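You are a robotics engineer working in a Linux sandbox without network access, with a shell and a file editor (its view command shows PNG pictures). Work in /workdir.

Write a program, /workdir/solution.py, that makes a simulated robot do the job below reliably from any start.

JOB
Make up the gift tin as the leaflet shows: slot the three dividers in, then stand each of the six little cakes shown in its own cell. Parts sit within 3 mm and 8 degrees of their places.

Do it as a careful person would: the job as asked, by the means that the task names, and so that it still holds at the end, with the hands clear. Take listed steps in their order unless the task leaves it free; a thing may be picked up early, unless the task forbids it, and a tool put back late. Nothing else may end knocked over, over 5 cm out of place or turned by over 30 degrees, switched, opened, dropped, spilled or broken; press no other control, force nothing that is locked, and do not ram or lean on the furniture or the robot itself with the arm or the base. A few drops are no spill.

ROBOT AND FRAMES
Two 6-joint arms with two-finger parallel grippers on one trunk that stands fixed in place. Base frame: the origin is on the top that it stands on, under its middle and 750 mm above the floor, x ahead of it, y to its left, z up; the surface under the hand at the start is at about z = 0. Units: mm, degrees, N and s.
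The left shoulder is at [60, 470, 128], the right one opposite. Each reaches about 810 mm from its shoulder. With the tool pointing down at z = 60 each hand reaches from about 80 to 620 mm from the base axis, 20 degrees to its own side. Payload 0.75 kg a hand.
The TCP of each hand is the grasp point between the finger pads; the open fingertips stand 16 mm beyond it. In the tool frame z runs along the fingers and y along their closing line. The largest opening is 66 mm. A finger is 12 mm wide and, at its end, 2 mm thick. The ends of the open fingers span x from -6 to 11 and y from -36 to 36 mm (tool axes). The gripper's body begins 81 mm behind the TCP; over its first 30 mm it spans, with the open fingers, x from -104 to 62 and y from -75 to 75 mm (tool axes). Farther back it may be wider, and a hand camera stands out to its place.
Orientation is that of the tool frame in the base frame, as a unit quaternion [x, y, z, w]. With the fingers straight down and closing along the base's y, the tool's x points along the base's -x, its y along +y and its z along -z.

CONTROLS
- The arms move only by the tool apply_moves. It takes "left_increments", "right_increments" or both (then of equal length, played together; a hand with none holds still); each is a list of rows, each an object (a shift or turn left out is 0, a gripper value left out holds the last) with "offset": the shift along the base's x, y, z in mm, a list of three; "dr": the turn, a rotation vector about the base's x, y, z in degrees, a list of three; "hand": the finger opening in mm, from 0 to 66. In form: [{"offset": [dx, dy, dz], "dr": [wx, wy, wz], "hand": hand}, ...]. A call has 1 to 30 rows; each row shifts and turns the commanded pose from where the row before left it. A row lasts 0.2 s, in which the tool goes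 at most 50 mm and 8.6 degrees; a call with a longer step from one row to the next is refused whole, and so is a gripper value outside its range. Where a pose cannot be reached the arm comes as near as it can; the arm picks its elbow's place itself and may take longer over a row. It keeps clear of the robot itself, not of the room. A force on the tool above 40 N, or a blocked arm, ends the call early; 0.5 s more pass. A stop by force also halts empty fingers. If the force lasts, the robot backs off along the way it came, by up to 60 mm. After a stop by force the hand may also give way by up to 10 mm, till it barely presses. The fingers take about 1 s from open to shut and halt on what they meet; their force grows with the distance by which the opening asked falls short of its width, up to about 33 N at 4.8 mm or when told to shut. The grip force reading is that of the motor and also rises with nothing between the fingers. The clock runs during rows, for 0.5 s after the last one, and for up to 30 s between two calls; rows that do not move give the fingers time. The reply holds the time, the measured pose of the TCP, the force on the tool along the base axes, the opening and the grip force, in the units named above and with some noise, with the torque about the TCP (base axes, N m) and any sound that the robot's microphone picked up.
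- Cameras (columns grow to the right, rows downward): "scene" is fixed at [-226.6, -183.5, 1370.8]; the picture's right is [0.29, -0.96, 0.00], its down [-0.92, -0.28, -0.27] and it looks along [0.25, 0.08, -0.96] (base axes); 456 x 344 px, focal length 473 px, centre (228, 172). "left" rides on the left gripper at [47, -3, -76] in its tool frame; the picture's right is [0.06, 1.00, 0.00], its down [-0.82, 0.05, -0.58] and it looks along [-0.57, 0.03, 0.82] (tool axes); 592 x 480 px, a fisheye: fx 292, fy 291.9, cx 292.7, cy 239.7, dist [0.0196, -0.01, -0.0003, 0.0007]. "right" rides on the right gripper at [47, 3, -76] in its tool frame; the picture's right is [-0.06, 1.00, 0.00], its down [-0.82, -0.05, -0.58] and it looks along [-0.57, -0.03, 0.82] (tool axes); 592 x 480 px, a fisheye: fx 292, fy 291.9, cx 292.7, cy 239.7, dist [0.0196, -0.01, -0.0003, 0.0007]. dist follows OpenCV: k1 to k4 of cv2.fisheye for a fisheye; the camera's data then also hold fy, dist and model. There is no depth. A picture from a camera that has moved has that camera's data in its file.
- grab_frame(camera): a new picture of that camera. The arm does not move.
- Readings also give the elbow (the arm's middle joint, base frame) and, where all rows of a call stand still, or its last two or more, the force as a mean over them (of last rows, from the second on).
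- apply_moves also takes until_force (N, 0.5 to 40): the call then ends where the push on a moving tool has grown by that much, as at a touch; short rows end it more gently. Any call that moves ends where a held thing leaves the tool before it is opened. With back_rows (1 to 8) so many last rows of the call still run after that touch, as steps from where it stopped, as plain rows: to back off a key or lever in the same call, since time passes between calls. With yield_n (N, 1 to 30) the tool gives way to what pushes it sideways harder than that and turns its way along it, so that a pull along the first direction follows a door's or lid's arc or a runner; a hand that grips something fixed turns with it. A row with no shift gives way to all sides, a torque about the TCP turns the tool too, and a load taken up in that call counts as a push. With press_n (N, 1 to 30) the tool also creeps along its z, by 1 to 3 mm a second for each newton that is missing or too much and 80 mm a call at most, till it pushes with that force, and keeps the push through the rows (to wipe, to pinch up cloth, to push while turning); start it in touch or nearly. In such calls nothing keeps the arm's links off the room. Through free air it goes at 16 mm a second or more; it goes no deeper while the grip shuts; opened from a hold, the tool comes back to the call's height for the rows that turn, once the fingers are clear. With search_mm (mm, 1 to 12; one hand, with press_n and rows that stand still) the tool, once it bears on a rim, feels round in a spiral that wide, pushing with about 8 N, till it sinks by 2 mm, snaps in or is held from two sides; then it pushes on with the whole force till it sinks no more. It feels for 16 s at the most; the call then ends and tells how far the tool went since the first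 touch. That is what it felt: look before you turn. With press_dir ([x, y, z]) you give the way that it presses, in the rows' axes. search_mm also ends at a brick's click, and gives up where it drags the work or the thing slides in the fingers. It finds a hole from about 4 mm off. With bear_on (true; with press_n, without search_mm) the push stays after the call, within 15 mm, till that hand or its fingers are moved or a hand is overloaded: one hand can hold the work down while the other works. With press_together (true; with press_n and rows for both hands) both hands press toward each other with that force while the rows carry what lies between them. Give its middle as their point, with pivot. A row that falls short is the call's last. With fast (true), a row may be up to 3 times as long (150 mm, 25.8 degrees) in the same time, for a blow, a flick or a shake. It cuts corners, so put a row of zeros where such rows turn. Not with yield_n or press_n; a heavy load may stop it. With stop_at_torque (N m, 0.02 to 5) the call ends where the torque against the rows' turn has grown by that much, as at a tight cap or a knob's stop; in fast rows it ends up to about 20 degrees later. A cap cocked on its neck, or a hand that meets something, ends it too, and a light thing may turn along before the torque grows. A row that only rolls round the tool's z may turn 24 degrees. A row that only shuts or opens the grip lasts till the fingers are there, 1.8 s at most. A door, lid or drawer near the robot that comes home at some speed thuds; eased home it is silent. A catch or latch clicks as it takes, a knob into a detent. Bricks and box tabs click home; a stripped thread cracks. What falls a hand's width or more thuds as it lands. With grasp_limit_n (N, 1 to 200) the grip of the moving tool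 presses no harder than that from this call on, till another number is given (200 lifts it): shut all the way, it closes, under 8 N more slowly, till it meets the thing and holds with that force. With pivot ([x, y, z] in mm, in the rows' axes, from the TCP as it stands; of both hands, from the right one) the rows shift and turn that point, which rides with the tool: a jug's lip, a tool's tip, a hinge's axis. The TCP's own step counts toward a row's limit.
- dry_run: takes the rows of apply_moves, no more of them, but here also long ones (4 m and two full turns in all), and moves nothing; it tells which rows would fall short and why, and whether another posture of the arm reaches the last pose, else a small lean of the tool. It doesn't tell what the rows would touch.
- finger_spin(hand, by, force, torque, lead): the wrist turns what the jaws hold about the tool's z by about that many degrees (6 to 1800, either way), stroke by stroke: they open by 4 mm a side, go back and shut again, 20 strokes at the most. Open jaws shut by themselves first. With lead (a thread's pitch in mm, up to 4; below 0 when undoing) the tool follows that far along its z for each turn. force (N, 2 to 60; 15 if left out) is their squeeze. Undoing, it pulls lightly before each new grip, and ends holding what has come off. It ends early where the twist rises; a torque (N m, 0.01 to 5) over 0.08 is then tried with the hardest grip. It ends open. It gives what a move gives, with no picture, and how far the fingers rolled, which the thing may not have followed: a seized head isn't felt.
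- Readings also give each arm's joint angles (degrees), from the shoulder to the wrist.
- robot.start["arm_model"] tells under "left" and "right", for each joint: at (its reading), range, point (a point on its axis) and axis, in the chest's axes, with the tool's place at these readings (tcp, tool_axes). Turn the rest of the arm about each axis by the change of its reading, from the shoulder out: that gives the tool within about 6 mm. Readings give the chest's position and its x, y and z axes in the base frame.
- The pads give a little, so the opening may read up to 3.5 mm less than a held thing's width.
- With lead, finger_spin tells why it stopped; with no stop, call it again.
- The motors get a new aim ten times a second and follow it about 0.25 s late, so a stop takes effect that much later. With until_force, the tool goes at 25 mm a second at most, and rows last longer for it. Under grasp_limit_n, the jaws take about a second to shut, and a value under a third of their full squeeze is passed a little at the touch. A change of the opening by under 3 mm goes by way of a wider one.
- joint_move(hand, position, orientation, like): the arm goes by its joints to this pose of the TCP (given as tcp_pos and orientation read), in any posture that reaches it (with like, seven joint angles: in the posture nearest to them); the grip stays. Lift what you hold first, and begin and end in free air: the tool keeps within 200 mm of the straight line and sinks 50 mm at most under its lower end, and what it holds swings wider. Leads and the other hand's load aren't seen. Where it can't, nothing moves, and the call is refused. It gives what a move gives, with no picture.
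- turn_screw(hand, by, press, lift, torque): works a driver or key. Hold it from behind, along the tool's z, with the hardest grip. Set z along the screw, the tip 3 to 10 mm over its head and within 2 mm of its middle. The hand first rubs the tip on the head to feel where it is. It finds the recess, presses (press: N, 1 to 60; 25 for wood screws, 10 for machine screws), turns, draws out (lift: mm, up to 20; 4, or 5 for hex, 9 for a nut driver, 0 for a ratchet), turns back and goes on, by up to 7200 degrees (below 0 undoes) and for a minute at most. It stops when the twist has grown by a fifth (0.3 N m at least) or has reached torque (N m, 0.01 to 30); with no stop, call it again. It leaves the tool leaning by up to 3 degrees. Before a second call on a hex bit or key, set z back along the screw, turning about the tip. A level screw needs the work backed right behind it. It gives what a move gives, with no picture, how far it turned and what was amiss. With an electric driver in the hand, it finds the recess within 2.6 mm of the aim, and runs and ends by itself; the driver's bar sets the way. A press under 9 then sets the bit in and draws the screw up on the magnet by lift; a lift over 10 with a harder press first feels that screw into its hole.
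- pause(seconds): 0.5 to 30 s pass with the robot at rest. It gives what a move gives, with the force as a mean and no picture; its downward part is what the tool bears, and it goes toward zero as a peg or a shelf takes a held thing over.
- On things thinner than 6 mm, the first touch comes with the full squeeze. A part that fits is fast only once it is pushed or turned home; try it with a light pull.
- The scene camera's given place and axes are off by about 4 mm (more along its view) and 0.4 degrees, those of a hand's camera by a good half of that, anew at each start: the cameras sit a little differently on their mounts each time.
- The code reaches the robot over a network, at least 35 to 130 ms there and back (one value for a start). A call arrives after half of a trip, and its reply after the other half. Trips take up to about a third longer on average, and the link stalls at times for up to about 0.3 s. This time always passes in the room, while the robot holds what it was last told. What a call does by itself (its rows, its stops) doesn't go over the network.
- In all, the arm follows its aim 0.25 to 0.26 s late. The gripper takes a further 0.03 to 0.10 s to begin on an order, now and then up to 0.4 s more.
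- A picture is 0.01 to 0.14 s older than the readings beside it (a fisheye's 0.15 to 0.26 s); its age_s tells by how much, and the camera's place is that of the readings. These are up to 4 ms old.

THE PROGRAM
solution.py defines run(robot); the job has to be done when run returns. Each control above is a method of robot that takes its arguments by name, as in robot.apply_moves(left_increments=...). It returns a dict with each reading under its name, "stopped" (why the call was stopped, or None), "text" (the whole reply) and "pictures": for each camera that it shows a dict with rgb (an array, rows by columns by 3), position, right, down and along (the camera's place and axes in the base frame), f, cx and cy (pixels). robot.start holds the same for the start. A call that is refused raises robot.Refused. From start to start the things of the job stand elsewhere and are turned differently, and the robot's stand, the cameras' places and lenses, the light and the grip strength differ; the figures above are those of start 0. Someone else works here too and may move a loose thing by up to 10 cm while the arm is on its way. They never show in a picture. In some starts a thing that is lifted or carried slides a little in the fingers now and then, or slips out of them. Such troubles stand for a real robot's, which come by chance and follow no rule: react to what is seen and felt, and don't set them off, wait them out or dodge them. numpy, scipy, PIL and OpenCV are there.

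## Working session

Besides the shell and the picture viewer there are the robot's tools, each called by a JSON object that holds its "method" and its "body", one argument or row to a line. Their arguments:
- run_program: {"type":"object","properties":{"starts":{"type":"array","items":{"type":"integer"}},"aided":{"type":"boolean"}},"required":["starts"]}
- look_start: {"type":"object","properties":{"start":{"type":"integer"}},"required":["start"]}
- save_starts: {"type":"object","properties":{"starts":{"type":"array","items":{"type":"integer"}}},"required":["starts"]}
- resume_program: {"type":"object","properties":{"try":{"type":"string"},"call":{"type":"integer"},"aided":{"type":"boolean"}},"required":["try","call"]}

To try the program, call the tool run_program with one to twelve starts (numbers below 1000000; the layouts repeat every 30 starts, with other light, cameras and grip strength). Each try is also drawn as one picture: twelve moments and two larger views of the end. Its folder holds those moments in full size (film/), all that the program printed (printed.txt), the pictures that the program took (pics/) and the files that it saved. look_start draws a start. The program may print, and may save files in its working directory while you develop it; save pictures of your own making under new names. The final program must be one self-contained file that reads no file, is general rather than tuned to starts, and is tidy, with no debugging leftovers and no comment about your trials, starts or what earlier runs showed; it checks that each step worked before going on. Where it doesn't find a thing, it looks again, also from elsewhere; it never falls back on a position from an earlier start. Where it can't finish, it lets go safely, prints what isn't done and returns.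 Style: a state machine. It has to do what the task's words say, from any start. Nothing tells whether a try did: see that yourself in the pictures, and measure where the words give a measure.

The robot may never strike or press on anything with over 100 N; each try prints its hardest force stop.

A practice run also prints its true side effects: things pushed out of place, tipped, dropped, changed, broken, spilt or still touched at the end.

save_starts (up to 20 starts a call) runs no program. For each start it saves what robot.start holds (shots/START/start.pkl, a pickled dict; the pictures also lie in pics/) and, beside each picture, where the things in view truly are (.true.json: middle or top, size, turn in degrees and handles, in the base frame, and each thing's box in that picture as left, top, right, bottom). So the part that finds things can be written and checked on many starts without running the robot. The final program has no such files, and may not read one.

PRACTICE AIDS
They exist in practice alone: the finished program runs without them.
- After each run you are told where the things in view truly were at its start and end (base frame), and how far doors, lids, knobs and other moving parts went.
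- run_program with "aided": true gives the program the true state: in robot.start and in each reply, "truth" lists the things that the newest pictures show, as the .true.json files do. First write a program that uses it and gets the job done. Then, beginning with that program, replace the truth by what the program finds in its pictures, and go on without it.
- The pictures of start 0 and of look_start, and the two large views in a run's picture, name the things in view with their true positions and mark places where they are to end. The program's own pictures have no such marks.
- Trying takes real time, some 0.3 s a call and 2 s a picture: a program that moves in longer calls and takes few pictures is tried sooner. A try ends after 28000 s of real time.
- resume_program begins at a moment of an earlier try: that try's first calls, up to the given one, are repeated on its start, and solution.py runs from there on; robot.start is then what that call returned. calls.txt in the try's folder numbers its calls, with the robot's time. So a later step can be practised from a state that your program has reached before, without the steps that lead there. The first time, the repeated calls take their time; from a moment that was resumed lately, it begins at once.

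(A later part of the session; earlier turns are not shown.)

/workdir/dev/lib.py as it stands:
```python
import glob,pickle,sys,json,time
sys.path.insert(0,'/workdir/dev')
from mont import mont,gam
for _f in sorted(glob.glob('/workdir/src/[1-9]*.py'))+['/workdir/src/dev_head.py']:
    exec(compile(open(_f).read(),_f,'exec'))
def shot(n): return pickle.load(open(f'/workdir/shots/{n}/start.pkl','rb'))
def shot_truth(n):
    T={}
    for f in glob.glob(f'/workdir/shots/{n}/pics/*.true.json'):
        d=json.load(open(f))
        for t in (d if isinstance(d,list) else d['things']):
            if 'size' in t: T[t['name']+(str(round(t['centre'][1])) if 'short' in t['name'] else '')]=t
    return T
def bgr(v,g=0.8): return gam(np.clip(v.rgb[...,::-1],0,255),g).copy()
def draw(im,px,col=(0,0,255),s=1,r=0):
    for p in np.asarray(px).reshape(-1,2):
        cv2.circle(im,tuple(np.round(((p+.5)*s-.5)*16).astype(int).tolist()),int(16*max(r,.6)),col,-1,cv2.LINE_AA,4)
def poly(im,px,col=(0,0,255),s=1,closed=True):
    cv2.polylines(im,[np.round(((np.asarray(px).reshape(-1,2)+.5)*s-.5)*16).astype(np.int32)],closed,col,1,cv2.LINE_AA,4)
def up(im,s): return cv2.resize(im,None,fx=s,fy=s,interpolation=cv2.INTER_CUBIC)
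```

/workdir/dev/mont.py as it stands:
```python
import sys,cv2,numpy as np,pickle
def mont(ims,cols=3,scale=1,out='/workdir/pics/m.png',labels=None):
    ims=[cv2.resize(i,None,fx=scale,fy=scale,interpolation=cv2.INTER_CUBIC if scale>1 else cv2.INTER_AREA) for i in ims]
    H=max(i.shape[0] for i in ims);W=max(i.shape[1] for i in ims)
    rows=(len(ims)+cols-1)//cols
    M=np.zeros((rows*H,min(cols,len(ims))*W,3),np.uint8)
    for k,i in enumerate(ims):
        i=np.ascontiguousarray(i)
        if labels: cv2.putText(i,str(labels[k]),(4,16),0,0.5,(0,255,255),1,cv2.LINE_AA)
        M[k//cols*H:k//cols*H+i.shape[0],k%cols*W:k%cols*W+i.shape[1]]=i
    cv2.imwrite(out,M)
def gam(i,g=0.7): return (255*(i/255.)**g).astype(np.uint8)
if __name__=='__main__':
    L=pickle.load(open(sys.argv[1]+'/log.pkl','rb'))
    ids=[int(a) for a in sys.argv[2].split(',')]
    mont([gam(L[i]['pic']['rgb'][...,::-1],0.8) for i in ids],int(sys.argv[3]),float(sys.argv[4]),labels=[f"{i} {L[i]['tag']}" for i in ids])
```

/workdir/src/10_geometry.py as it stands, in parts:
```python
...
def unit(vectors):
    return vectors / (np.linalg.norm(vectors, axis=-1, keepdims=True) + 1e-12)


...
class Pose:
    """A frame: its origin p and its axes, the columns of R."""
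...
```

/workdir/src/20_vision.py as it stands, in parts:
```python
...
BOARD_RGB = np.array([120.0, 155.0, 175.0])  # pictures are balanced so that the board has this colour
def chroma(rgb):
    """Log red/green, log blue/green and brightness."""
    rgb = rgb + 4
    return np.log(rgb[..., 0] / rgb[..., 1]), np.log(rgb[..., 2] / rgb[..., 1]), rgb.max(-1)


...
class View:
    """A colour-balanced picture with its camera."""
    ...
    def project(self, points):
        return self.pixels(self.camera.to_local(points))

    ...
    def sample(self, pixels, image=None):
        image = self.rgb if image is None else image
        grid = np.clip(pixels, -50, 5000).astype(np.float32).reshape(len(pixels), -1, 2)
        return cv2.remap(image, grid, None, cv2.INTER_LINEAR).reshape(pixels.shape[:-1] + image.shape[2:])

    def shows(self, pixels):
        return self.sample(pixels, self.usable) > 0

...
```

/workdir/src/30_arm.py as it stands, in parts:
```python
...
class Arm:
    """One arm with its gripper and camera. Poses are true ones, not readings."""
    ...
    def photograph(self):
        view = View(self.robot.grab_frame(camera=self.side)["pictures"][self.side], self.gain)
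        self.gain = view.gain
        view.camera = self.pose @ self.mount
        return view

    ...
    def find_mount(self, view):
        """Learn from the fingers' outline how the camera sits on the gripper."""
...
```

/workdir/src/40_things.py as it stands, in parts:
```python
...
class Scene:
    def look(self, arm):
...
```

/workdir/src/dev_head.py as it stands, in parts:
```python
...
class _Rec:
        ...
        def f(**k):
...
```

View /workdir/pics/m.png

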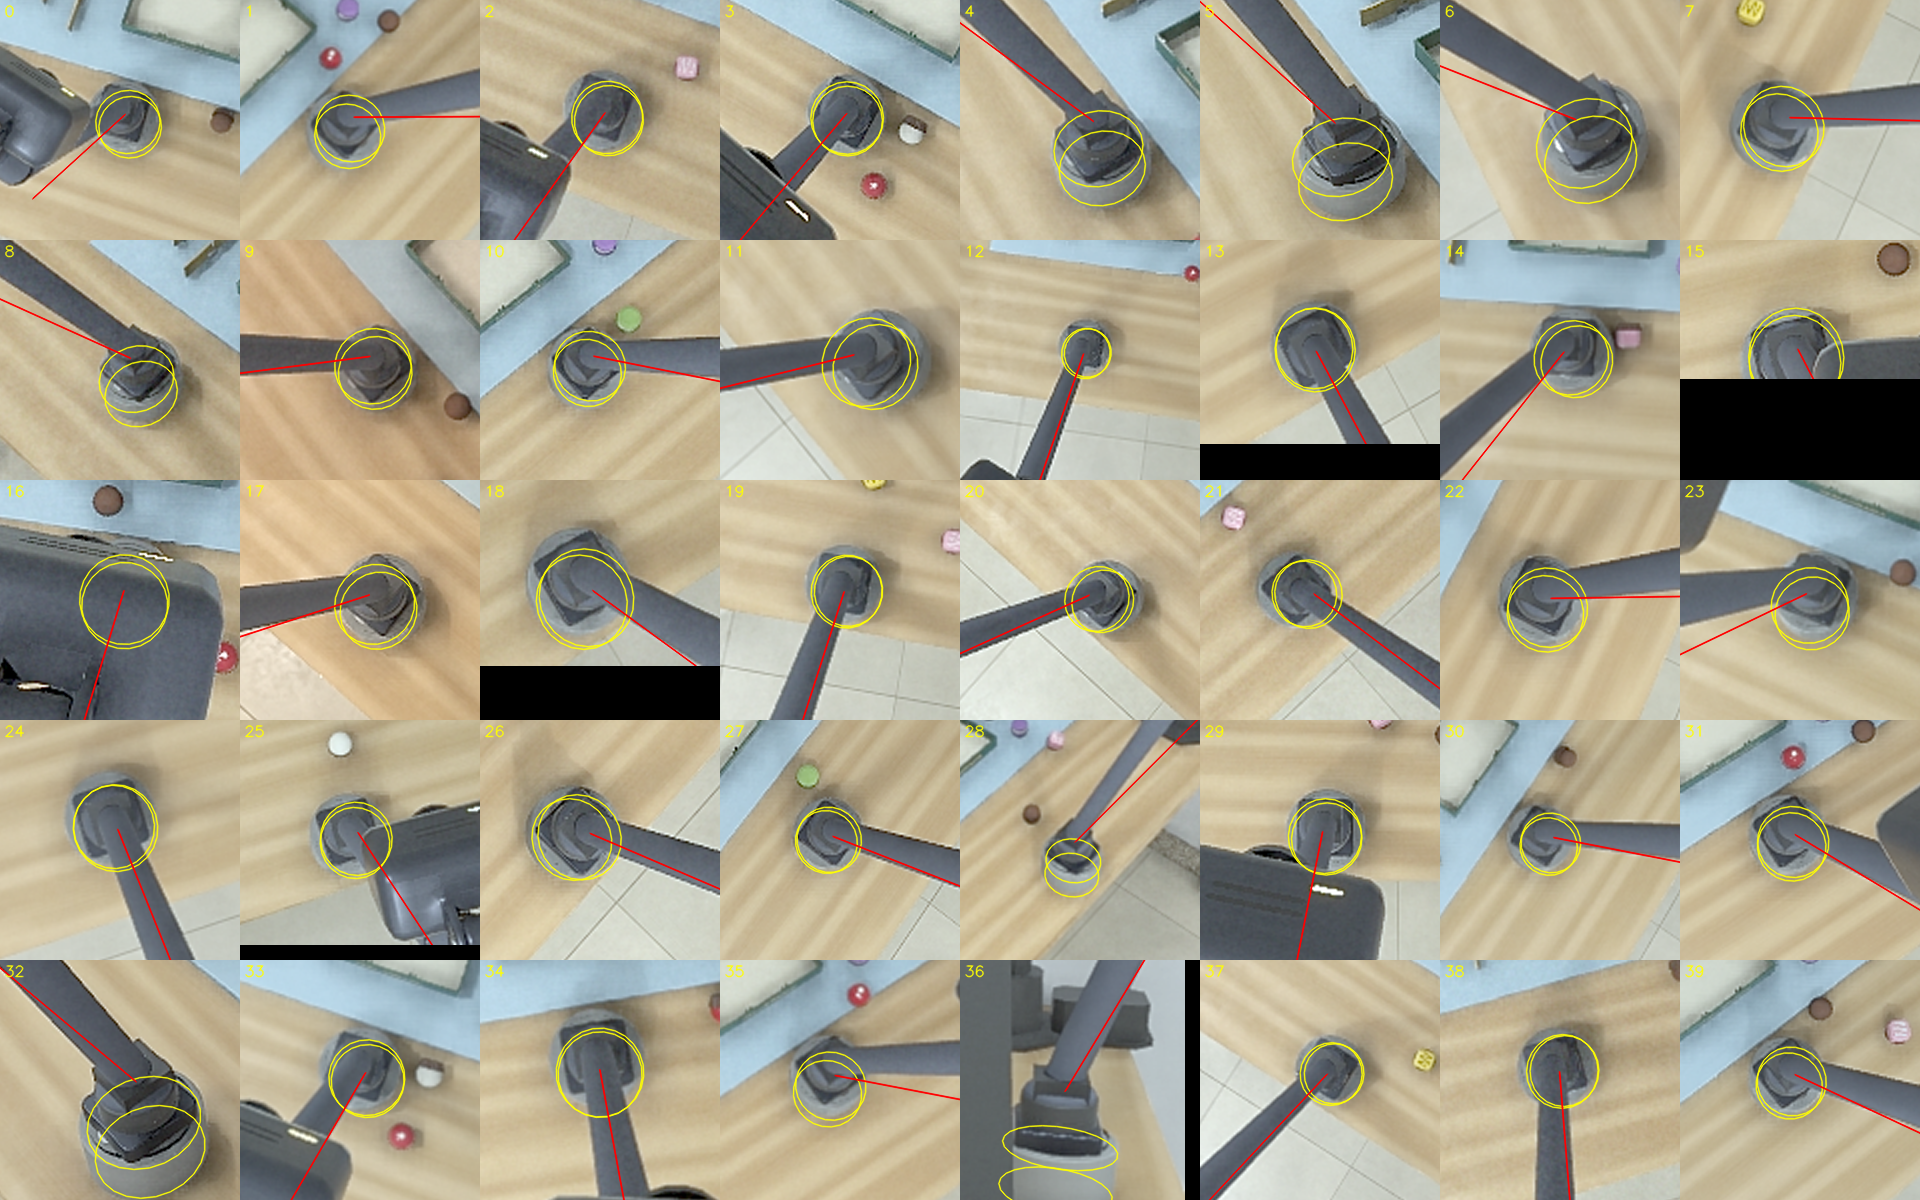

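```bash
cd /workdir/dev && cat > a.py <<'E'
from lib import *
rng=np.random.default_rng(0)
for n in range(40):
    T=shot_truth(n);c=np.array(T['gift tin']['centre'][:2]+[8]);s=shot(n);out=[]
    for cam in ('scene','left','right'):
        p=s['pictures'][cam];v=View(p);raw=cv2.blur(p['rgb'].astype(np.float32),(3,3))
        P=c+np.c_[rng.uniform(-110,110,3000),rng.uniform(110,300,3000)*rng.choice([-1,1],3000),np.zeros(3000)]
        px=v.project(P);col=v.sample(px,raw)[v.shows(px)]
        col=col[col.max(1)>70]
        r,b,V=chroma(col);k=(b-r)>np.percentile(b-r,60) if len(col)>20 else []
        if len(col)<=20: out.append('-');continue
        m=np.median(col[k],0);r,b,V=chroma(m)
        r2,b2,V2=chroma(BOARD_RGB/v.gain)
        out.append('%5.2f %5.2f %3d (%5.2f %5.2f %3d)'%(r,b,V,r2,b2,V2))
    print(n,' | '.join(out))
E
python a.py
```

```text
0 -0.18  0.08 142 (-0.17  0.07 138) | -0.21  0.07 171 (-0.20  0.06 179) | -0.19  0.08 163 (-0.19  0.08 176)
1 -0.14  0.05 128 (-0.13  0.04 127) | -0.14  0.06 130 (-0.14  0.05 133) | -0.09  0.03 148 (-0.25  0.12 179)
2 -0.12  0.08 148 (-0.12  0.08 150) | -0.16  0.09 170 (-0.15  0.09 170) | -0.16  0.12 174 (-0.15  0.11 174)
3 -0.22  0.11 143 (-0.21  0.11 140) | -0.19  0.08 162 (-0.19  0.08 164) | -0.19  0.08 179 (-0.18  0.08 183)
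4 -0.18  0.11 156 (-0.18  0.10 160) | -0.19  0.10 161 (-0.18  0.09 171) | -
5 -0.14  0.02 153 (-0.14  0.02 157) | -0.12  0.02 147 (-0.13  0.02 138) | -0.13  0.02 176 (-0.12  0.02 176)
6 -0.16  0.08 148 (-0.16  0.08 148) | -0.16  0.07 181 (-0.15  0.06 175) | -0.17  0.07 153 (-0.16  0.06 155)
7 -0.20  0.04 135 (-0.19  0.03 135) | -0.20  0.06 164 (-0.19  0.06 171) | -0.19  0.07 174 (-0.18  0.07 177)
8 -0.15  0.05 132 (-0.15  0.05 131) | -0.14  0.02 199 (-0.14  0.02 199) | -0.16  0.05 162 (-0.16  0.05 170)
9 -0.10  0.01 135 (-0.25  0.12 179) | -0.13  0.03 160 (-0.12  0.03 171) | -0.14  0.04 170 (-0.14  0.04 173)
10 -0.17  0.09 135 (-0.17  0.09 134) | -0.19  0.09 138 (-0.18  0.08 139) | -0.09  0.06 163 (-0.10  0.06 154)
11 -0.15  0.02 152 (-0.15  0.02 152) | -0.15  0.05 156 (-0.15  0.04 161) | -0.16  0.05 160 (-0.15  0.04 180)
12 -0.20  0.09 155 (-0.19  0.08 157) | -0.15  0.05 182 (-0.15  0.05 181) | -0.13  0.04 168 (-0.13  0.04 171)
13 -0.13  0.05 135 (-0.12  0.05 133) | -0.19  0.07 147 (-0.18  0.07 151) | -0.16  0.05 147 (-0.14  0.06 155)
14 -0.13  0.08 157 (-0.13  0.07 160) | -0.11  0.05 168 (-0.11  0.05 163) | -0.13  0.06 199 (-0.12  0.06 199)
15 -0.11  0.04 123 (-0.11  0.04 129) | -0.08  0.03 175 (-0.25  0.12 179) | -0.11  0.04 182 (-0.11  0.04 179)
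16 -0.17  0.07 139 (-0.17  0.07 142) | -0.16  0.08 159 (-0.16  0.08 159) | -0.19  0.12 143 (-0.19  0.12 148)
17 -0.12  0.01 156 (-0.25  0.12 179) | -0.09 -0.01 155 (-0.25  0.12 179) | -0.07 -0.02 140 (-0.25  0.12 179)
18 -0.15  0.04 151 (-0.15  0.03 152) | -0.17  0.07 161 (-0.17  0.06 168) | -0.13  0.04 180 (-0.12  0.04 174)
19 -0.22  0.07 137 (-0.21  0.06 132) | -0.20  0.07 145 (-0.20  0.06 153) | -0.19  0.07 143 (-0.18  0.06 152)
20 -0.16  0.08 114 (-0.16  0.07 112) | -0.12  0.02 148 (-0.12  0.02 143) | -0.12  0.03 135 (-0.12  0.03 141)
21 -0.14  0.06 145 (-0.14  0.05 133) | -0.13  0.04 127 (-0.13  0.03 135) | -0.14  0.04 132 (-0.14  0.04 130)
22 -0.15  0.07 132 (-0.15  0.06 128) | -0.13  0.05 146 (-0.13  0.05 150) | -0.14  0.06 155 (-0.13  0.05 157)
23 -0.15  0.03 158 (-0.15  0.03 159) | -0.12  0.02 179 (-0.12  0.02 176) | -0.13  0.04 171 (-0.13  0.04 166)
24 -0.17  0.10 175 (-0.17  0.09 175) | -0.17  0.07 180 (-0.16  0.06 176) | -0.14  0.08 188 (-0.14  0.08 187)
25 -0.14  0.06 164 (-0.13  0.05 163) | -0.12  0.04 198 (-0.11  0.03 200) | -0.14  0.06 169 (-0.13  0.05 168)
26 -0.16  0.08 139 (-0.15  0.08 139) | -0.14  0.07 157 (-0.14  0.07 166) | -0.15  0.08 137 (-0.14  0.08 148)
27 -0.10  0.06 150 (-0.10  0.05 149) | -0.12  0.03 133 (-0.11  0.03 137) | -0.08  0.01 177 (-0.25  0.12 179)
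28 -0.18  0.11 144 (-0.16  0.10 139) | -0.16  0.10 178 (-0.15  0.08 181) | -0.16  0.09 167 (-0.15  0.08 180)
29 -0.15  0.06 142 (-0.14  0.06 146) | -0.14  0.05 160 (-0.13  0.05 172) | -0.16  0.08 161 (-0.15  0.08 168)
30 -0.14  0.04 162 (-0.14  0.03 165) | -0.18  0.06 165 (-0.17  0.06 167) | -0.15  0.05 172 (-0.15  0.05 176)
31 -0.16  0.10 152 (-0.16  0.09 153) | -0.11  0.07 156 (-0.11  0.06 155) | -0.16  0.08 145 (-0.15  0.07 155)
32 -0.17  0.09 143 (-0.16  0.08 144) | -0.17  0.09 159 (-0.16  0.08 157) | -0.15  0.09 148 (-0.15  0.09 151)
33 -0.24  0.14 194 (-0.22  0.13 187) | -0.22  0.13 190 (-0.22  0.12 187) | -0.13  0.10 208 (-0.13  0.09 210)
34 -0.13  0.03 124 (-0.13  0.02 125) | -0.10  0.05 175 (-0.10  0.04 176) | -0.15  0.07 164 (-0.14  0.07 169)
35 -0.14  0.07 130 (-0.13  0.06 130) | -0.16  0.07 176 (-0.16  0.07 180) | -0.16  0.08 157 (-0.16  0.07 161)
36 -0.16  0.10 184 (-0.16  0.09 178) | -0.16  0.07 205 (-0.16  0.06 192) | -0.18  0.09 203 (-0.17  0.09 192)
37 -0.20  0.13 150 (-0.19  0.12 152) | -0.21  0.13 182 (-0.20  0.12 193) | -0.22  0.15 203 (-0.21  0.14 207)
38 -0.11  0.06 139 (-0.11  0.05 138) | -0.13  0.06 150 (-0.13  0.05 149) | -0.13  0.06 117 (-0.14  0.05 118)
39 -0.15  0.09 200 (-0.15  0.08 195) | -0.15  0.09 181 (-0.15  0.09 186) | -0.15  0.08 167 (-0.15  0.07 172)
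```

```bash
cd /workdir/dev && cat > a.py <<'E'
from lib import *
for run in ('005_start2','005_start54'):
    L=pickle.load(open(f'/workdir/runs/{run}/log.pkl','rb'))
    print(L[0].keys() if isinstance(L[0],dict) else L[0])
    for i,e in enumerate(L):
        if 'pic' in e and e['pic'] is not None and 'dist' in e['pic']:
            v=View(e['pic']);r,b,V=chroma(BOARD_RGB/v.gain)
            print(i,e['tag'],'%.2f %.2f %d'%(r,b,V),end=' ; ')
    print()
E
python a.py; cat /workdir/runs/005_start2/solution.py | head -80
```

```text
dict_keys(['tag', 'cam', 'pic', 'reply', 'last'])
0 w66 -0.14 0.08 170 ; 1 w50 -0.14 0.08 177 ; 2 w35 -0.14 0.08 191 ; 3 w20 -0.14 0.08 165 ; 4 w8 -0.14 0.08 199 ; 5 w0 -0.14 0.08 178 ; 6 w66 -0.14 0.08 177 ; 7 w66 -0.15 0.11 190 ; 8 w50 -0.15 0.11 210 ; 9 w35 -0.15 0.11 211 ; 10 w20 -0.15 0.11 209 ; 11 w8 -0.15 0.11 199 ; 12 w0 -0.15 0.11 198 ; 13 w66 -0.15 0.11 191 ; 14 rand -0.15 0.12 182 ; 15 rand -0.16 0.12 173 ; 16 rand -0.15 0.11 195 ; 17 rand -0.15 0.11 194 ; 18 rand -0.15 0.12 182 ; 19 rand -0.15 0.12 177 ; 20 rand -0.15 0.12 188 ; 21 rand -0.15 0.11 213 ; 22 rand -0.15 0.12 176 ; 23 rand -0.15 0.12 188 ; 24 rand -0.16 0.11 163 ; 25 rand -0.16 0.11 172 ; 26 rand -0.15 0.12 199 ; 27 rand -0.15 0.12 205 ; 28 rand -0.15 0.11 194 ; 29 rand -0.15 0.11 203 ; 30 rand -0.15 0.12 188 ; 31 rand -0.15 0.11 225 ; 32 rand -0.15 0.11 190 ; 33 rand -0.15 0.12 198 ; 34 rand -0.16 0.12 173 ; 35 rand -0.16 0.11 192 ; 36 rand -0.14 0.09 179 ; 37 rand -0.14 0.09 191 ; 38 rand -0.14 0.09 187 ; 39 rand -0.14 0.09 173 ; 40 rand -0.15 0.09 205 ; 41 rand -0.15 0.09 198 ; 42 rand -0.15 0.09 178 ; 43 rand -0.15 0.09 181 ; 44 rand -0.15 0.09 179 ; 45 rand -0.15 0.09 191 ; 46 rand -0.15 0.09 174 ; 47 rand -0.14 0.09 186 ; 48 rand -0.14 0.09 174 ; 49 rand -0.14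 0.08 184 ; 50 rand -0.14 0.09 174 ; 51 rand -0.14 0.09 176 ; 52 rand -0.14 0.09 186 ; 53 rand -0.14 0.09 184 ; 54 rand -0.14 0.09 186 ; 55 rand -0.14 0.09 180 ; 56 rand -0.14 0.09 176 ; 57 rand -0.14 0.09 167 ; 
dict_keys(['tag', 'cam', 'pic', 'reply', 'last'])
0 w66 -0.16 0.08 157 ; 1 w50 -0.16 0.08 159 ; 2 w35 -0.16 0.07 169 ; 3 w20 -0.16 0.07 160 ; 4 w8 -0.16 0.08 151 ; 5 w0 -0.16 0.08 172 ; 6 w66 -0.16 0.08 152 ; 7 w66 -0.17 0.10 179 ; 8 w50 -0.17 0.10 190 ; 9 w35 -0.17 0.10 185 ; 10 w20 -0.17 0.10 178 ; 11 w8 -0.17 0.10 185 ; 12 w0 -0.17 0.10 186 ; 13 w66 -0.17 0.10 186 ; 14 rand -0.18 0.10 171 ; 15 rand -0.18 0.10 167 ; 16 rand -0.18 0.10 181 ; 17 rand -0.18 0.10 178 ; 18 rand -0.18 0.10 168 ; 19 rand -0.18 0.10 185 ; 20 rand -0.18 0.10 181 ; 21 rand -0.18 0.10 189 ; 22 rand -0.18 0.10 205 ; 23 rand -0.18 0.10 167 ; 24 rand -0.19 0.10 155 ; 25 rand -0.19 0.10 160 ; 26 rand -0.18 0.10 178 ; 27 rand -0.18 0.10 187 ; 28 rand -0.17 0.10 185 ; 29 rand -0.17 0.10 180 ; 30 rand -0.18 0.10 170 ; 31 rand -0.18 0.10 181 ; 32 rand -0.18 0.10 193 ; 33 rand -0.18 0.10 181 ; 34 rand -0.19 0.10 161 ; 35 rand -0.19 0.10 170 ; 36 rand -0.16 0.09 164 ; 37 rand -0.16 0.09 167 ; 38 rand -0.16 0.09 177 ; 39 rand -0.16 0.09 173 ; 40 rand -0.16 0.09 172 ; 41 rand -0.16 0.09 159 ; 42 rand -0.16 0.09 162 ; 43 rand -0.16 0.09 187 ; 44 rand -0.16 0.09 161 ; 45 rand -0.16 0.09 167 ; 46 rand -0.16 0.09 164 ; 47 rand -0.16 0.09 175 ; 48 rand -0.16 0.08 168 ; 49 rand -0.16 0.08 158 ; 50 rand -0.16 0.09 158 ; 51 rand -0.16 0.09 159 ; 52 rand -0.16 0.08 168 ; 53 rand -0.16 0.08 163 ; 54 rand -0.16 0.08 155 ; 55 rand -0.16 0.08 154 ; 56 rand -0.16 0.08 146 ; 57 rand -0.16 0.08 154 ; 
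import numpy as np, pickle, os, time
from scipy.spatial.transform import Rotation as Rot
LOG=[]
def down(yaw=0,pitch=0,roll=0):
    # yaw about base z; pitch about tool y; roll about tool x
    return Rot.from_euler('z',yaw,degrees=True).as_matrix()@np.diag([-1.,1,-1])@Rot.from_euler('YX',[pitch,roll],degrees=True).as_matrix()
class X:
    def __init__(s,robot):
        s.r=robot; s.last=robot.start; s.n=0
    def pose(s,h):
        return np.array(s.last[h+'_tcp_pos'],float),Rot.from_quat(s.last[h+'_orientation']).as_matrix()
    def rows(s,h,rows,**k):
        s.last=s.r.apply_moves(**{h+'_increments':rows},**k)
        l=s.last
        print('  t',l['time_s'],h,l[h+'_tcp_pos'],np.round(Rot.from_matrix(s.pose(h)[1]@np.diag([-1.,1,-1])).as_rotvec(degrees=True),2),l[h+'_force'],l[h+'_gripper_width'],l[h+'_grip_force'],l[h+'_joint angles'],l['stopped'],list(l.get('pictures',{}) or {}))
        return l
    def step(s,h,d=(0,0,0),w=(0,0,0),hand=None,v=30,wait=1,**k):
        d=np.array(d,float);w=np.array(w,float)
        n=int(max(1,np.ceil(np.linalg.norm(d)/v),np.ceil(np.linalg.norm(w)/7)))
        rows=[{'offset':list(d/n),'dr':list(w/n)} for i in range(n)]+[{'offset':[0,0,0]} for i in range(wait)]
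        if hand is not None: rows[0]['hand']=hand
        while rows:
            l=s.rows(h,rows[:30],**k); rows=rows[30:]
        return l
    def go(s,h,p,R,it=1,**k):
        for i in range(it):
            p0,R0=s.pose(h)
            s.step(h,np.array(p)-p0,Rot.from_matrix(R@R0.T).as_rotvec(degrees=True),**k)
    def pic(s,c,tag=''):
        r=s.r.grab_frame(camera=c)
        LOG.append(dict(tag=tag,cam=c,pic=r['pictures'][c],reply={k:v for k,v in r.items() if k!='pictures'},last={k:v for k,v in s.last.items() if k!='pictures'}))
        print('pic',len(LOG)-1,c,tag)
        return r
    def save(s):
        pickle.dump(LOG,open('log.pkl','wb'))
def Rz(a):
    c,s=np.cos(np.radians(a)),np.sin(np.radians(a)); return np.array([[c,-s,0],[s,c,0],[0,0,1]])
def Ry(a):
    c,s=np.cos(np.radians(a)),np.sin(np.radians(a)); return np.array([[c,0,s],[0,1,0],[-s,0,c]])
def fk(h,q):
    s=1 if h=='right' else -1
    A=Rz(s*q[0]); p=np.array([60,-470*s,128.])+A@Ry(q[1])@[60,0,300]
    B=A@Ry(q[1]+q[2]); p=p+B[:,2]*300
    R=B@Rz(s*q[3])@Ry(q[4])@Rz(s*q[5])
    return p+R[:,2]*199.8,R
def ik(h,p,R):
    s=1 if h=='right' else -1
    w=p-199.8*R[:,2]-[60,-470*s,128.]
    a=np.degrees(np.arctan2(w[1],w[0])); r=np.hypot(w[0],w[1]); d=np.linalg.norm(w); L=np.hypot(60,300)
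    e=np.degrees(np.arctan2(r,w[2]))
    u=e-np.degrees(np.arccos(np.clip((L*L+d*d-9e4)/(2*L*d),-1,1))); f=e+np.degrees(np.arccos(np.clip((9e4+d*d-L*L)/(600*d),-1,1)))
    q2=u-np.degrees(np.arctan2(60,300))
    M=(Rz(a)@Ry(f)).T@R
    return np.array([s*a,q2,f-q2,s*np.degrees(np.arctan2(M[1,2],M[0,2])),np.degrees(np.arccos(M[2,2])),s*np.degrees(np.arctan2(M[2,1],-M[2,0]))])
def run(robot):
    x=X(robot)
    cmd={h:x.pose(h) for h in('left','right')}
    D=[]
    def to(h,p,R,wait=1,hand=None):
        p0,R0=cmd[h]; cmd[h]=(np.array(p,float),R)
        l=x.step(h,p-p0,Rot.from_matrix(R@R0.T).as_rotvec(degrees=True),wait=wait,hand=hand)
        D.append((h,cmd[h],{k:v for k,v in l.items() if k not in('pictures','truth','text')}))
    to('right',np.array([250,-330,220.]),down(0))
    to('left',np.array([270,60,100.]),down(0))
    q=ik('left',*cmd['left'])
    for d in [1]*10+[-1]*14+[1]*14:
        q=q+d*np.array([.15,.15,-.15,.4,.4,.4]); to('left',*fk('left',q),wait=2)
    for i in range(3): to('left',*fk('left',q),wait=10)
    to('left',np.array([230,250,110.]),down(0))
    to('left',np.array([330,420,70.]),down(0,25))
    for w in [66,50,35,20,8,0,66]:
        to('left',*cmd['left'],wait=7,hand=w); x.pic('left','w%d'%w)
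    to('right',np.array([330,-420,70.]),down(0,25))
    for w in [66,50,35,20,8,0,66]:
        to('right',*cmd['right'],wait=7,hand=w); x.pic('right','w%d'%w)
    to('right',np.array([260,-200,120.]),down(0))
    q=ik('right',*cmd['right'])
    for d in [1]*10+[-1]*14+[1]*14:
        q=q+d*np.array([.15,.15,-.15,.4,.4,.4]); to('right',*fk('right',q),wait=2)
    rng=np.random.default_rng(0)
```

```bash
cd /workdir/dev && cat t1.py | head -60; python -c "
import pickle
d=pickle.load(open('loc.pkl','rb'));print(type(d),len(d));k=list(d)[0];print(k,d[k] if isinstance(d,dict) else '')"; cat /workdir/shots/3/pics/*right.true.json | head -60
```

```text
import sys; sys.path.insert(0,'dev')
from v0 import *; from mont import *
np.set_printoptions(precision=2,suppress=True,linewidth=200)
# g: outer top a,b ; outer bottom a,b ; inner top a,b; inner bottom a,b ; ztop ; zfloor
g=np.array([62,91.5,62,91.5,60.5,90,60.5,90,36,9.5,0,0])
def rect(a,b,z,step,trim):
    o=[]
    for N,h,l,l0 in[((1,0,0),a,b,0),((-1,0,0),a,b,0),((0,1,0),b,a,1),((0,-1,0),b,a,1)]:
        N=np.array(N,float);T=np.array([-N[1],N[0],0]);t=np.linspace(-1,1,step[l0])*trim[l0]
        o.append(np.concatenate([N*h+t[:,None]*T+[0,0,z],np.tile(np.r_[T,N],(len(t),1))],1))
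    return np.vstack(o)
def model(g,C):
    bs=((80,32),(315,125));ts=((44,30),(86,56))
    E=[rect(130+g[10],320+g[10],8,*bs),rect(130+g[11],320+g[11],0,*bs),rect(g[0],g[1],g[8],*ts),rect(g[2],g[3],8,*ts),rect(g[4],g[5],g[8],*ts),rect(g[6],g[7],g[9],*ts)]
    k=np.concatenate([np.full(len(e),i) for i,e in enumerate(E)]);E=np.vstack(E)
    return E[:,:3]+C,E[:,3:6],E[:,6:],k
def measure(v,g,C,reach):
    P,T,N,k=model(g,C);d=v.p-P;face=(d*N).sum(1)/d[:,2]
    vis=np.choose(k,[face<0,face>0,face<0,face>0.05,face>0,face<-0.1])
    S=np.where((k>=4)[:,None],-N,N)
    uv,n=normals(v,P,T,S)
    vis&=(np.linalg.norm(uv-v.c,axis=1)<295)&(uv[:,1]>4)&(uv[:,1]<440)&(uv[:,0]>4)&(uv[:,0]<587)
    L=P-C;al=np.where(N[:,0]!=0,np.abs(np.abs(L[:,1])-30),np.abs(L[:,0]));vis&=(k<4)|(al>8)
    o=np.zeros(len(P));q=o.copy()
    for kk,t in enumerate([0,3,1,1,2,2]):
        m=vis&(k==kk)
        if m.any(): o[m],q[m]=find_edges(v,uv[m],n[m],reach,TESTS[t],gap=2 if kk in(2,4) else 3)
    return uv+n*o[:,None],n,q,k
if __name__=='__main__':
  C=np.array([290,5,0.]);OUT=[]
  for r in ['004_start2','005_start2','005_start21','005_start54']:
    L=pickle.load(open(f'runs/{r}/log.pkl','rb'));MT={}
    for e in L:
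        h=e['cam']
        if h=='scene':continue
        if h not in MT: MT[h]=mount(e['pic'],h,e['last'][h+'_gripper_width']);x=np.zeros(6)
        if e['tag'][0]=='w':continue
        v=View(e['pic']);p,R=tcp(e['last'],h)
        def setv(x,v=v,p=p,R=R,M=MT[h]): Rt=rot(x[3:])@R;v.p=p+x[:3]+Rt@M[0];v.R=Rt@M[1]
        x=np.zeros(6)
        for reach in[45,30,15,6,3]:
            setv(x);m,n,q,k=measure(v,g,C,reach);P=model(g,C)[0]
            def f(x): setv(x);return ((v.project(P)-m)*n).sum(1)
            x,H,res=gn(f,x,q,max(.5,reach/6),np.array([10,10,10,5,5,5.]))
        OUT.append(dict(r=r,h=h,v=v,x=x,setv=setv,last=e['last'],M=(m,n,q,k)))
  for it in range(4):
    Hs=np.eye(len(g))*.1;bs=np.zeros(len(g));RES=[]
    for o in OUT:
        v=o['v'];o['setv'](o['x']);m,n,q,k=o['M']=measure(v,g,C,3)
        def f(z): o['setv'](z[:6]);return ((v.project(model(z[6:],C)[0])-m)*n).sum(1)
        P=model(g,C)[0]
        def f2(x): o['setv'](x);return ((v.project(P)-m)*n).sum(1)
        o['x'],H,r=gn(f2,o['x'],q,.5,np.array([10,10,10,5,5,5.]),2);o['sd']=np.sqrt(np.diag(np.linalg.inv(H)));o['res']=r
        z=np.r_[o['x'],g];J=np.array([(f(z+e*1e-3)-r)/1e-3 for e in np.eye(len(z))]).T;W=q/(1+(r/.5)**2)
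        H=J.T@(J*W[:,None])+np.eye(len(z))*1e-3;b=J.T@(W*r);K=H[6:,:6]@np.linalg.inv(H[:6,:6]);Hs+=H[6:,6:]-K@H[:6,6:];bs+=b[6:]-K@b[:6]
        RES.append(np.c_[r,k][q>.5])
    g=g-np.linalg.solve(Hs,bs);RES=np.vstack(RES);print(g,[np.median(np.abs(RES[RES[:,1]==k,0])).round(2) for k in range(6)])
  for o in OUT[:19]+OUT[63:107:2]: print(o['r'],o['h'],o['x'],o['sd'],int(o['M'][2].sum()))
  pickle.dump([{k:o[k] for k in('r','h','x','sd','last')} for o in OUT],open('dev/loc.pkl','wb'))
  ims=[]
<class 'list'> 150
{'r': '004_start2', 'h': 'left', 'x': array([-2.3693843 , -4.84282811,  0.37675083, -0.77672237, -0.80020365,
        8.07010941]), 'sd': array([0.44566261, 0.33249066, 0.31511536, 0.07169468, 0.13707229,
       0.06000468]), 'last': {'stopped': None, 'text': "time_s: 7.4\nleft_tcp_pos: [229.8, 191.1, 159.7]\nleft_orientation: [-0.001, 1.0, 0.0, -0.001]\nleft_force: [5.6, -7.1, 0.7]\nleft_moment: [0.05, 0.11, -0.09]\nleft_gripper_width: 66.1\nleft_grip_force: 0.0\nleft_joint angles: [58.6, -4.5, 0.0, 108.4, 0.1, 76.2, 58.7]\nleft_elbow: [78.9, 438.9, 432.1]\nright_tcp_pos: [249.5, -329.0, 226.6]\nright_orientation: [0.001, 1.0, 0.005, 0.003]\nright_force: [3.6, 3.6, 1.8]\nright_moment: [-0.01, -0.04, -0.11]\nright_gripper_width: 66.1\nright_grip_force: 0.1\nright_joint angles: [36.5, -23.6, 0.0, 113.7, 0.3, 89.3, 36.5]\nright_elbow: [7.1, -509.0, 427.0]\nleft joints allow a turn about the tool's z of: [230.0, -110.0]\nchest position: [0.0, 0.1, 127.9]\nchest axes: [[1.0, 0.0, 0.0], [0.0, 1.0, 0.0], [0.0, 0.0, 1.0]]", 'time_s': 7.4, 'left_tcp_pos': [229.8, 191.1, 159.7], 'left_orientation': [-0.001, 1.0, 0.0, -0.001], 'left_force': [5.6, -7.1, 0.7], 'left_moment': [0.05, 0.11, -0.09], 'left_gripper_width': 66.1, 'left_grip_force': 0.0, 'left_joint angles': [58.6,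 -4.5, 0.0, 108.4, 0.1, 76.2, 58.7], 'left_elbow': [78.9, 438.9, 432.1], 'right_tcp_pos': [249.5, -329.0, 226.6], 'right_orientation': [0.001, 1.0, 0.005, 0.003], 'right_force': [3.6, 3.6, 1.8], 'right_moment': [-0.01, -0.04, -0.11], 'right_gripper_width': 66.1, 'right_grip_force': 0.1, 'right_joint angles': [36.5, -23.6, 0.0, 113.7, 0.3, 89.3, 36.5], 'right_elbow': [7.1, -509.0, 427.0], "left joints allow a turn about the tool's z of": [230.0, -110.0], 'chest position': [0.0, 0.1, 127.9], 'chest axes': [[1.0, 0.0, 0.0], [0.0, 1.0, 0.0], [0.0, 0.0, 1.0]], 'truth': [{'name': 'long divider', 'centre': [290.0, 170.0, 21.0], 'size': [176.0, 2.0, 26.0], 'yaw': -180.0, 'tilt': 0, 'foot_top_z': [8.0, 34.0]}, {'name': 'short divider', 'centre': [290.0, 220.0, 21.0], 'size': [117.0, 2.0, 26.0], 'yaw': -180.0, 'tilt': 0, 'foot_top_z': [8.0, 34.0]}, {'name': 'short divider', 'centre': [290.0, 270.0, 21.0], 'size': [117.0, 2.0, 26.0], 'yaw': -180.0, 'tilt': 0, 'foot_top_z': [8.0, 34.0]}, {'name': 'pink fondant cake', 'centre': [92.0, -85.0, 16.0], 'size': [34.0, 34.0, 31.0], 'yaw': 102.0, 'tilt': 0, 'foot_top_z': [0.0, 31.0]}, {'name': 'chocolate truffle', 'centre': [304.0, -183.0, 25.0], 'size': [34.0, 34.0, 33.0], 'yaw': 12.0, 'tilt': 0, 'foot_top_z': [8.0, 41.0]}, {'name': 'green macaron', 'centre': [193.0, -3.0, 23.0], 'size': [34.0, 34.0, 30.0], 'yaw': 158.0, 'tilt': 0, 'foot_top_z': [8.0, 38.0]}, {'name': 'lemon fondant cake', 'centre': [362.0, -272.0, 24.0], 'size': [34.0, 34.0, 31.0], 'yaw': 90.0, 'tilt': 0, 'foot_top_z': [8.0, 39.0]}, {'name': 'raspberry dome', 'centre': [274.0, -124.0, 24.0], 'size': [34.0, 34.0, 32.0], 'yaw': -92.0, 'tilt': 0, 'foot_top_z': [8.0, 40.0]}, {'name': 'coconut ball', 'centre': [395.0, -26.0, 25.0], 'size': [34.0, 34.0, 33.0], 'yaw': -5.0, 'tilt':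 0, 'foot_top_z': [8.0, 41.0]}, {'name': 'gift tin', 'centre': [290.0, 5.0, 22.0], 'size': [183.0, 124.0, 28.0], 'yaw': -90.0, 'tilt': 0, 'foot_top_z': [8.0, 36.0]}, {'name': 'blue pastry board', 'centre': [290.0, 5.0, 9.0], 'size': [640.0, 260.0, 17.0], 'yaw': -90.0, 'tilt': 0, 'foot_top_z': [0.0, 17.0]}, {'name': 'purple macaron', 'centre': [218.0, -140.0, 23.0], 'size': [34.0, 34.0, 30.0], 'yaw': 90.0, 'tilt': 0, 'foot_top_z': [8.0, 38.0]}, {'name': 'apricot dome', 'centre': [362.0, -140.0, 24.0], 'size': [34.0, 34.0, 32.0], 'yaw': 72.0, 'tilt': 0, 'foot_top_z': [8.0, 40.0]}, {'name': 'gift tin leaflet', 'centre': [570.0, -23.0, 133.0], 'size': [420.0, 193.0, 265.0], 'yaw': -92.0, 'tilt': 0, 'foot_top_z': [0.0, 265.0]}]}} 
{"time_s": 0.0, "things": [{"name": "long divider", "centre": [190.0, 170.0, 21.0], "size": [176.0, 2.0, 26.0], "yaw": -180.0, "tilt": 0, "foot_top_z": [8.0, 34.0], "box": [533, 3, 615, 129]}, {"name": "short divider", "centre": [190.0, 220.0, 21.0], "size": [117.0, 2.0, 26.0], "yaw": -180.0, "tilt": 0, "foot_top_z": [8.0, 34.0], "box": [593, 80, 608, 102]}, {"name": "short divider", "centre": [190.0, 270.0, 21.0], "size": [117.0, 2.0, 26.0], "yaw": -180.0, "tilt": 0, "foot_top_z": [8.0, 34.0]}, {"name": "pink fondant cake", "centre": [118.0, -272.0, 24.0], "size": [34.0, 34.0, 31.0], "yaw": 108.0, "tilt": 0, "foot_top_z": [8.0, 39.0], "box": [136, -86, 197, -49]}, {"name": "chocolate truffle", "centre": [89.0, -211.0, 25.0], "size": [34.0, 34.0, 33.0], "yaw": -179.0, "tilt": 0, "foot_top_z": [8.0, 41.0]}, {"name": "green macaron", "centre": [199.0, -204.0, 23.0], "size": [34.0, 34.0, 30.0], "yaw": -114.0, "tilt": 0, "foot_top_z": [8.0, 38.0], "box": [219, -38, 268, 4]}, {"name": "lemon fondant cake", "centre": [262.0, -272.0, 24.0], "size": [34.0,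 34.0, 31.0], "yaw": 90.0, "tilt": 0, "foot_top_z": [8.0, 39.0], "box": [153, 37, 201, 79]}, {"name": "raspberry dome", "centre": [-60.0, -75.0, 16.0], "size": [34.0, 34.0, 32.0], "yaw": 60.0, "tilt": 0, "foot_top_z": [0.0, 32.0]}, {"name": "coconut ball", "centre": [24.0, -83.0, 16.0], "size": [34.0, 34.0, 33.0], "yaw": 94.0, "tilt": 102, "foot_top_z": [-6.0, 38.0]}, {"name": "gift tin leaflet", "centre": [454.0, 96.0, 133.0], "size": [420.0, 193.0, 265.0], "yaw": -95.0, "tilt": 0, "foot_top_z": [0.0, 265.0], "box": [323, 124, 623, 483]}, {"name": "apricot dome", "centre": [262.0, -140.0, 24.0], "size": [34.0, 34.0, 32.0], "yaw": 72.0, "tilt": 0, "foot_top_z": [8.0, 40.0], "box": [301, 27, 343, 65]}, {"name": "gift tin", "centre": [190.0, 5.0, 22.0], "size": [183.0, 124.0, 28.0], "yaw": -90.0, "tilt": 0, "foot_top_z": [8.0, 36.0], "box": [349, -92, 611, 114]}, {"name": "blue pastry board", "centre": [190.0, 5.0, 9.0], "size": [640.0, 260.0, 17.0], "yaw": -90.0, "tilt": 0, "foot_top_z": [0.0, 17.0], "box": [63, -71, 622, 165]}, {"name": "purple macaron", "centre": [118.0, -140.0, 23.0], "size": [34.0, 34.0, 30.0], "yaw": 90.0, "tilt": 0, "foot_top_z": [8.0, 38.0], "box": [298, -95, 341, -77]}]}
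```

```bash
cd /workdir/dev && cat > oldviews.py <<'E'
from lib import *
class Fake:
    def __init__(s,start): s.start=start
    def grab_frame(s,camera): return {'pictures':{camera:s.pic}}
OUT=[]
for run,n in (('004_start2',2),('005_start2',2),('005_start21',21),('005_start54',24)):
    L=pickle.load(open(f'/workdir/runs/{run}/log.pkl','rb'))
    rb=Fake(shot(n));rd=dict(rb.start);A={s:Arm(rb,s,rd) for s in('left','right')};seen=set()
    sc=Scene();sc.board=sc.tin=Pose((290,5,0))
    for e in L:
        if e['cam']=='scene':continue
        rb.pic=e['pic'];rd.update(e['last']);a=A[e['cam']]
        if e['cam'] not in seen: seen.add(e['cam']);a.find_mount(a.photograph())
        if e['tag'][0]=='w':continue
        v=sc.look(a)
        OUT.append((n,e['pic'],v.camera.p,v.camera.R,v.usable,v.gain))
pickle.dump(OUT,open('oldviews.pkl','wb'))
E
python oldviews.py; cat > a.py <<'E'
from lib import *
O=pickle.load(open('oldviews.pkl','rb'));best={}
TT={n:shot_truth(n) for n in(2,21,24)}
for n,pic,p,R,us,g in O:
    v=View(pic);v.camera=Pose(p,R);v.usable=us
    for k,t in TT[n].items():
        if t['size'][0]!=34 or t['tilt']:continue
        c=np.array(t['centre']);d=c-p;f=unit(d);r=unit(np.cross(f,Z));u=np.cross(f,r)
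        gx,gy=np.meshgrid(np.linspace(-24,24,240),np.linspace(-24,24,240))
        px=v.project(c+gx[...,None]*r+gy[...,None]*u)
        if v.shows(px)[40:-40,40:-40].mean()<.97: continue
        el=np.degrees(np.arcsin(-f[2]));D=np.linalg.norm(d)
        best.setdefault(k,[]).append((D*(1+el/25),el,D,gam(np.clip(v.sample(px)[...,::-1],0,255),.65)))
ims=[];lab=[]
for j in range(4):
  for k,b in best.items():
    b.sort(key=lambda x:x[0]);e=b[min(j,len(b)-1)];ims.append(e[3]);lab.append('el%d d%d'%e[1:3])
mont(ims,8,1,labels=lab)
E
python a.py
```

```text
(no output)
```

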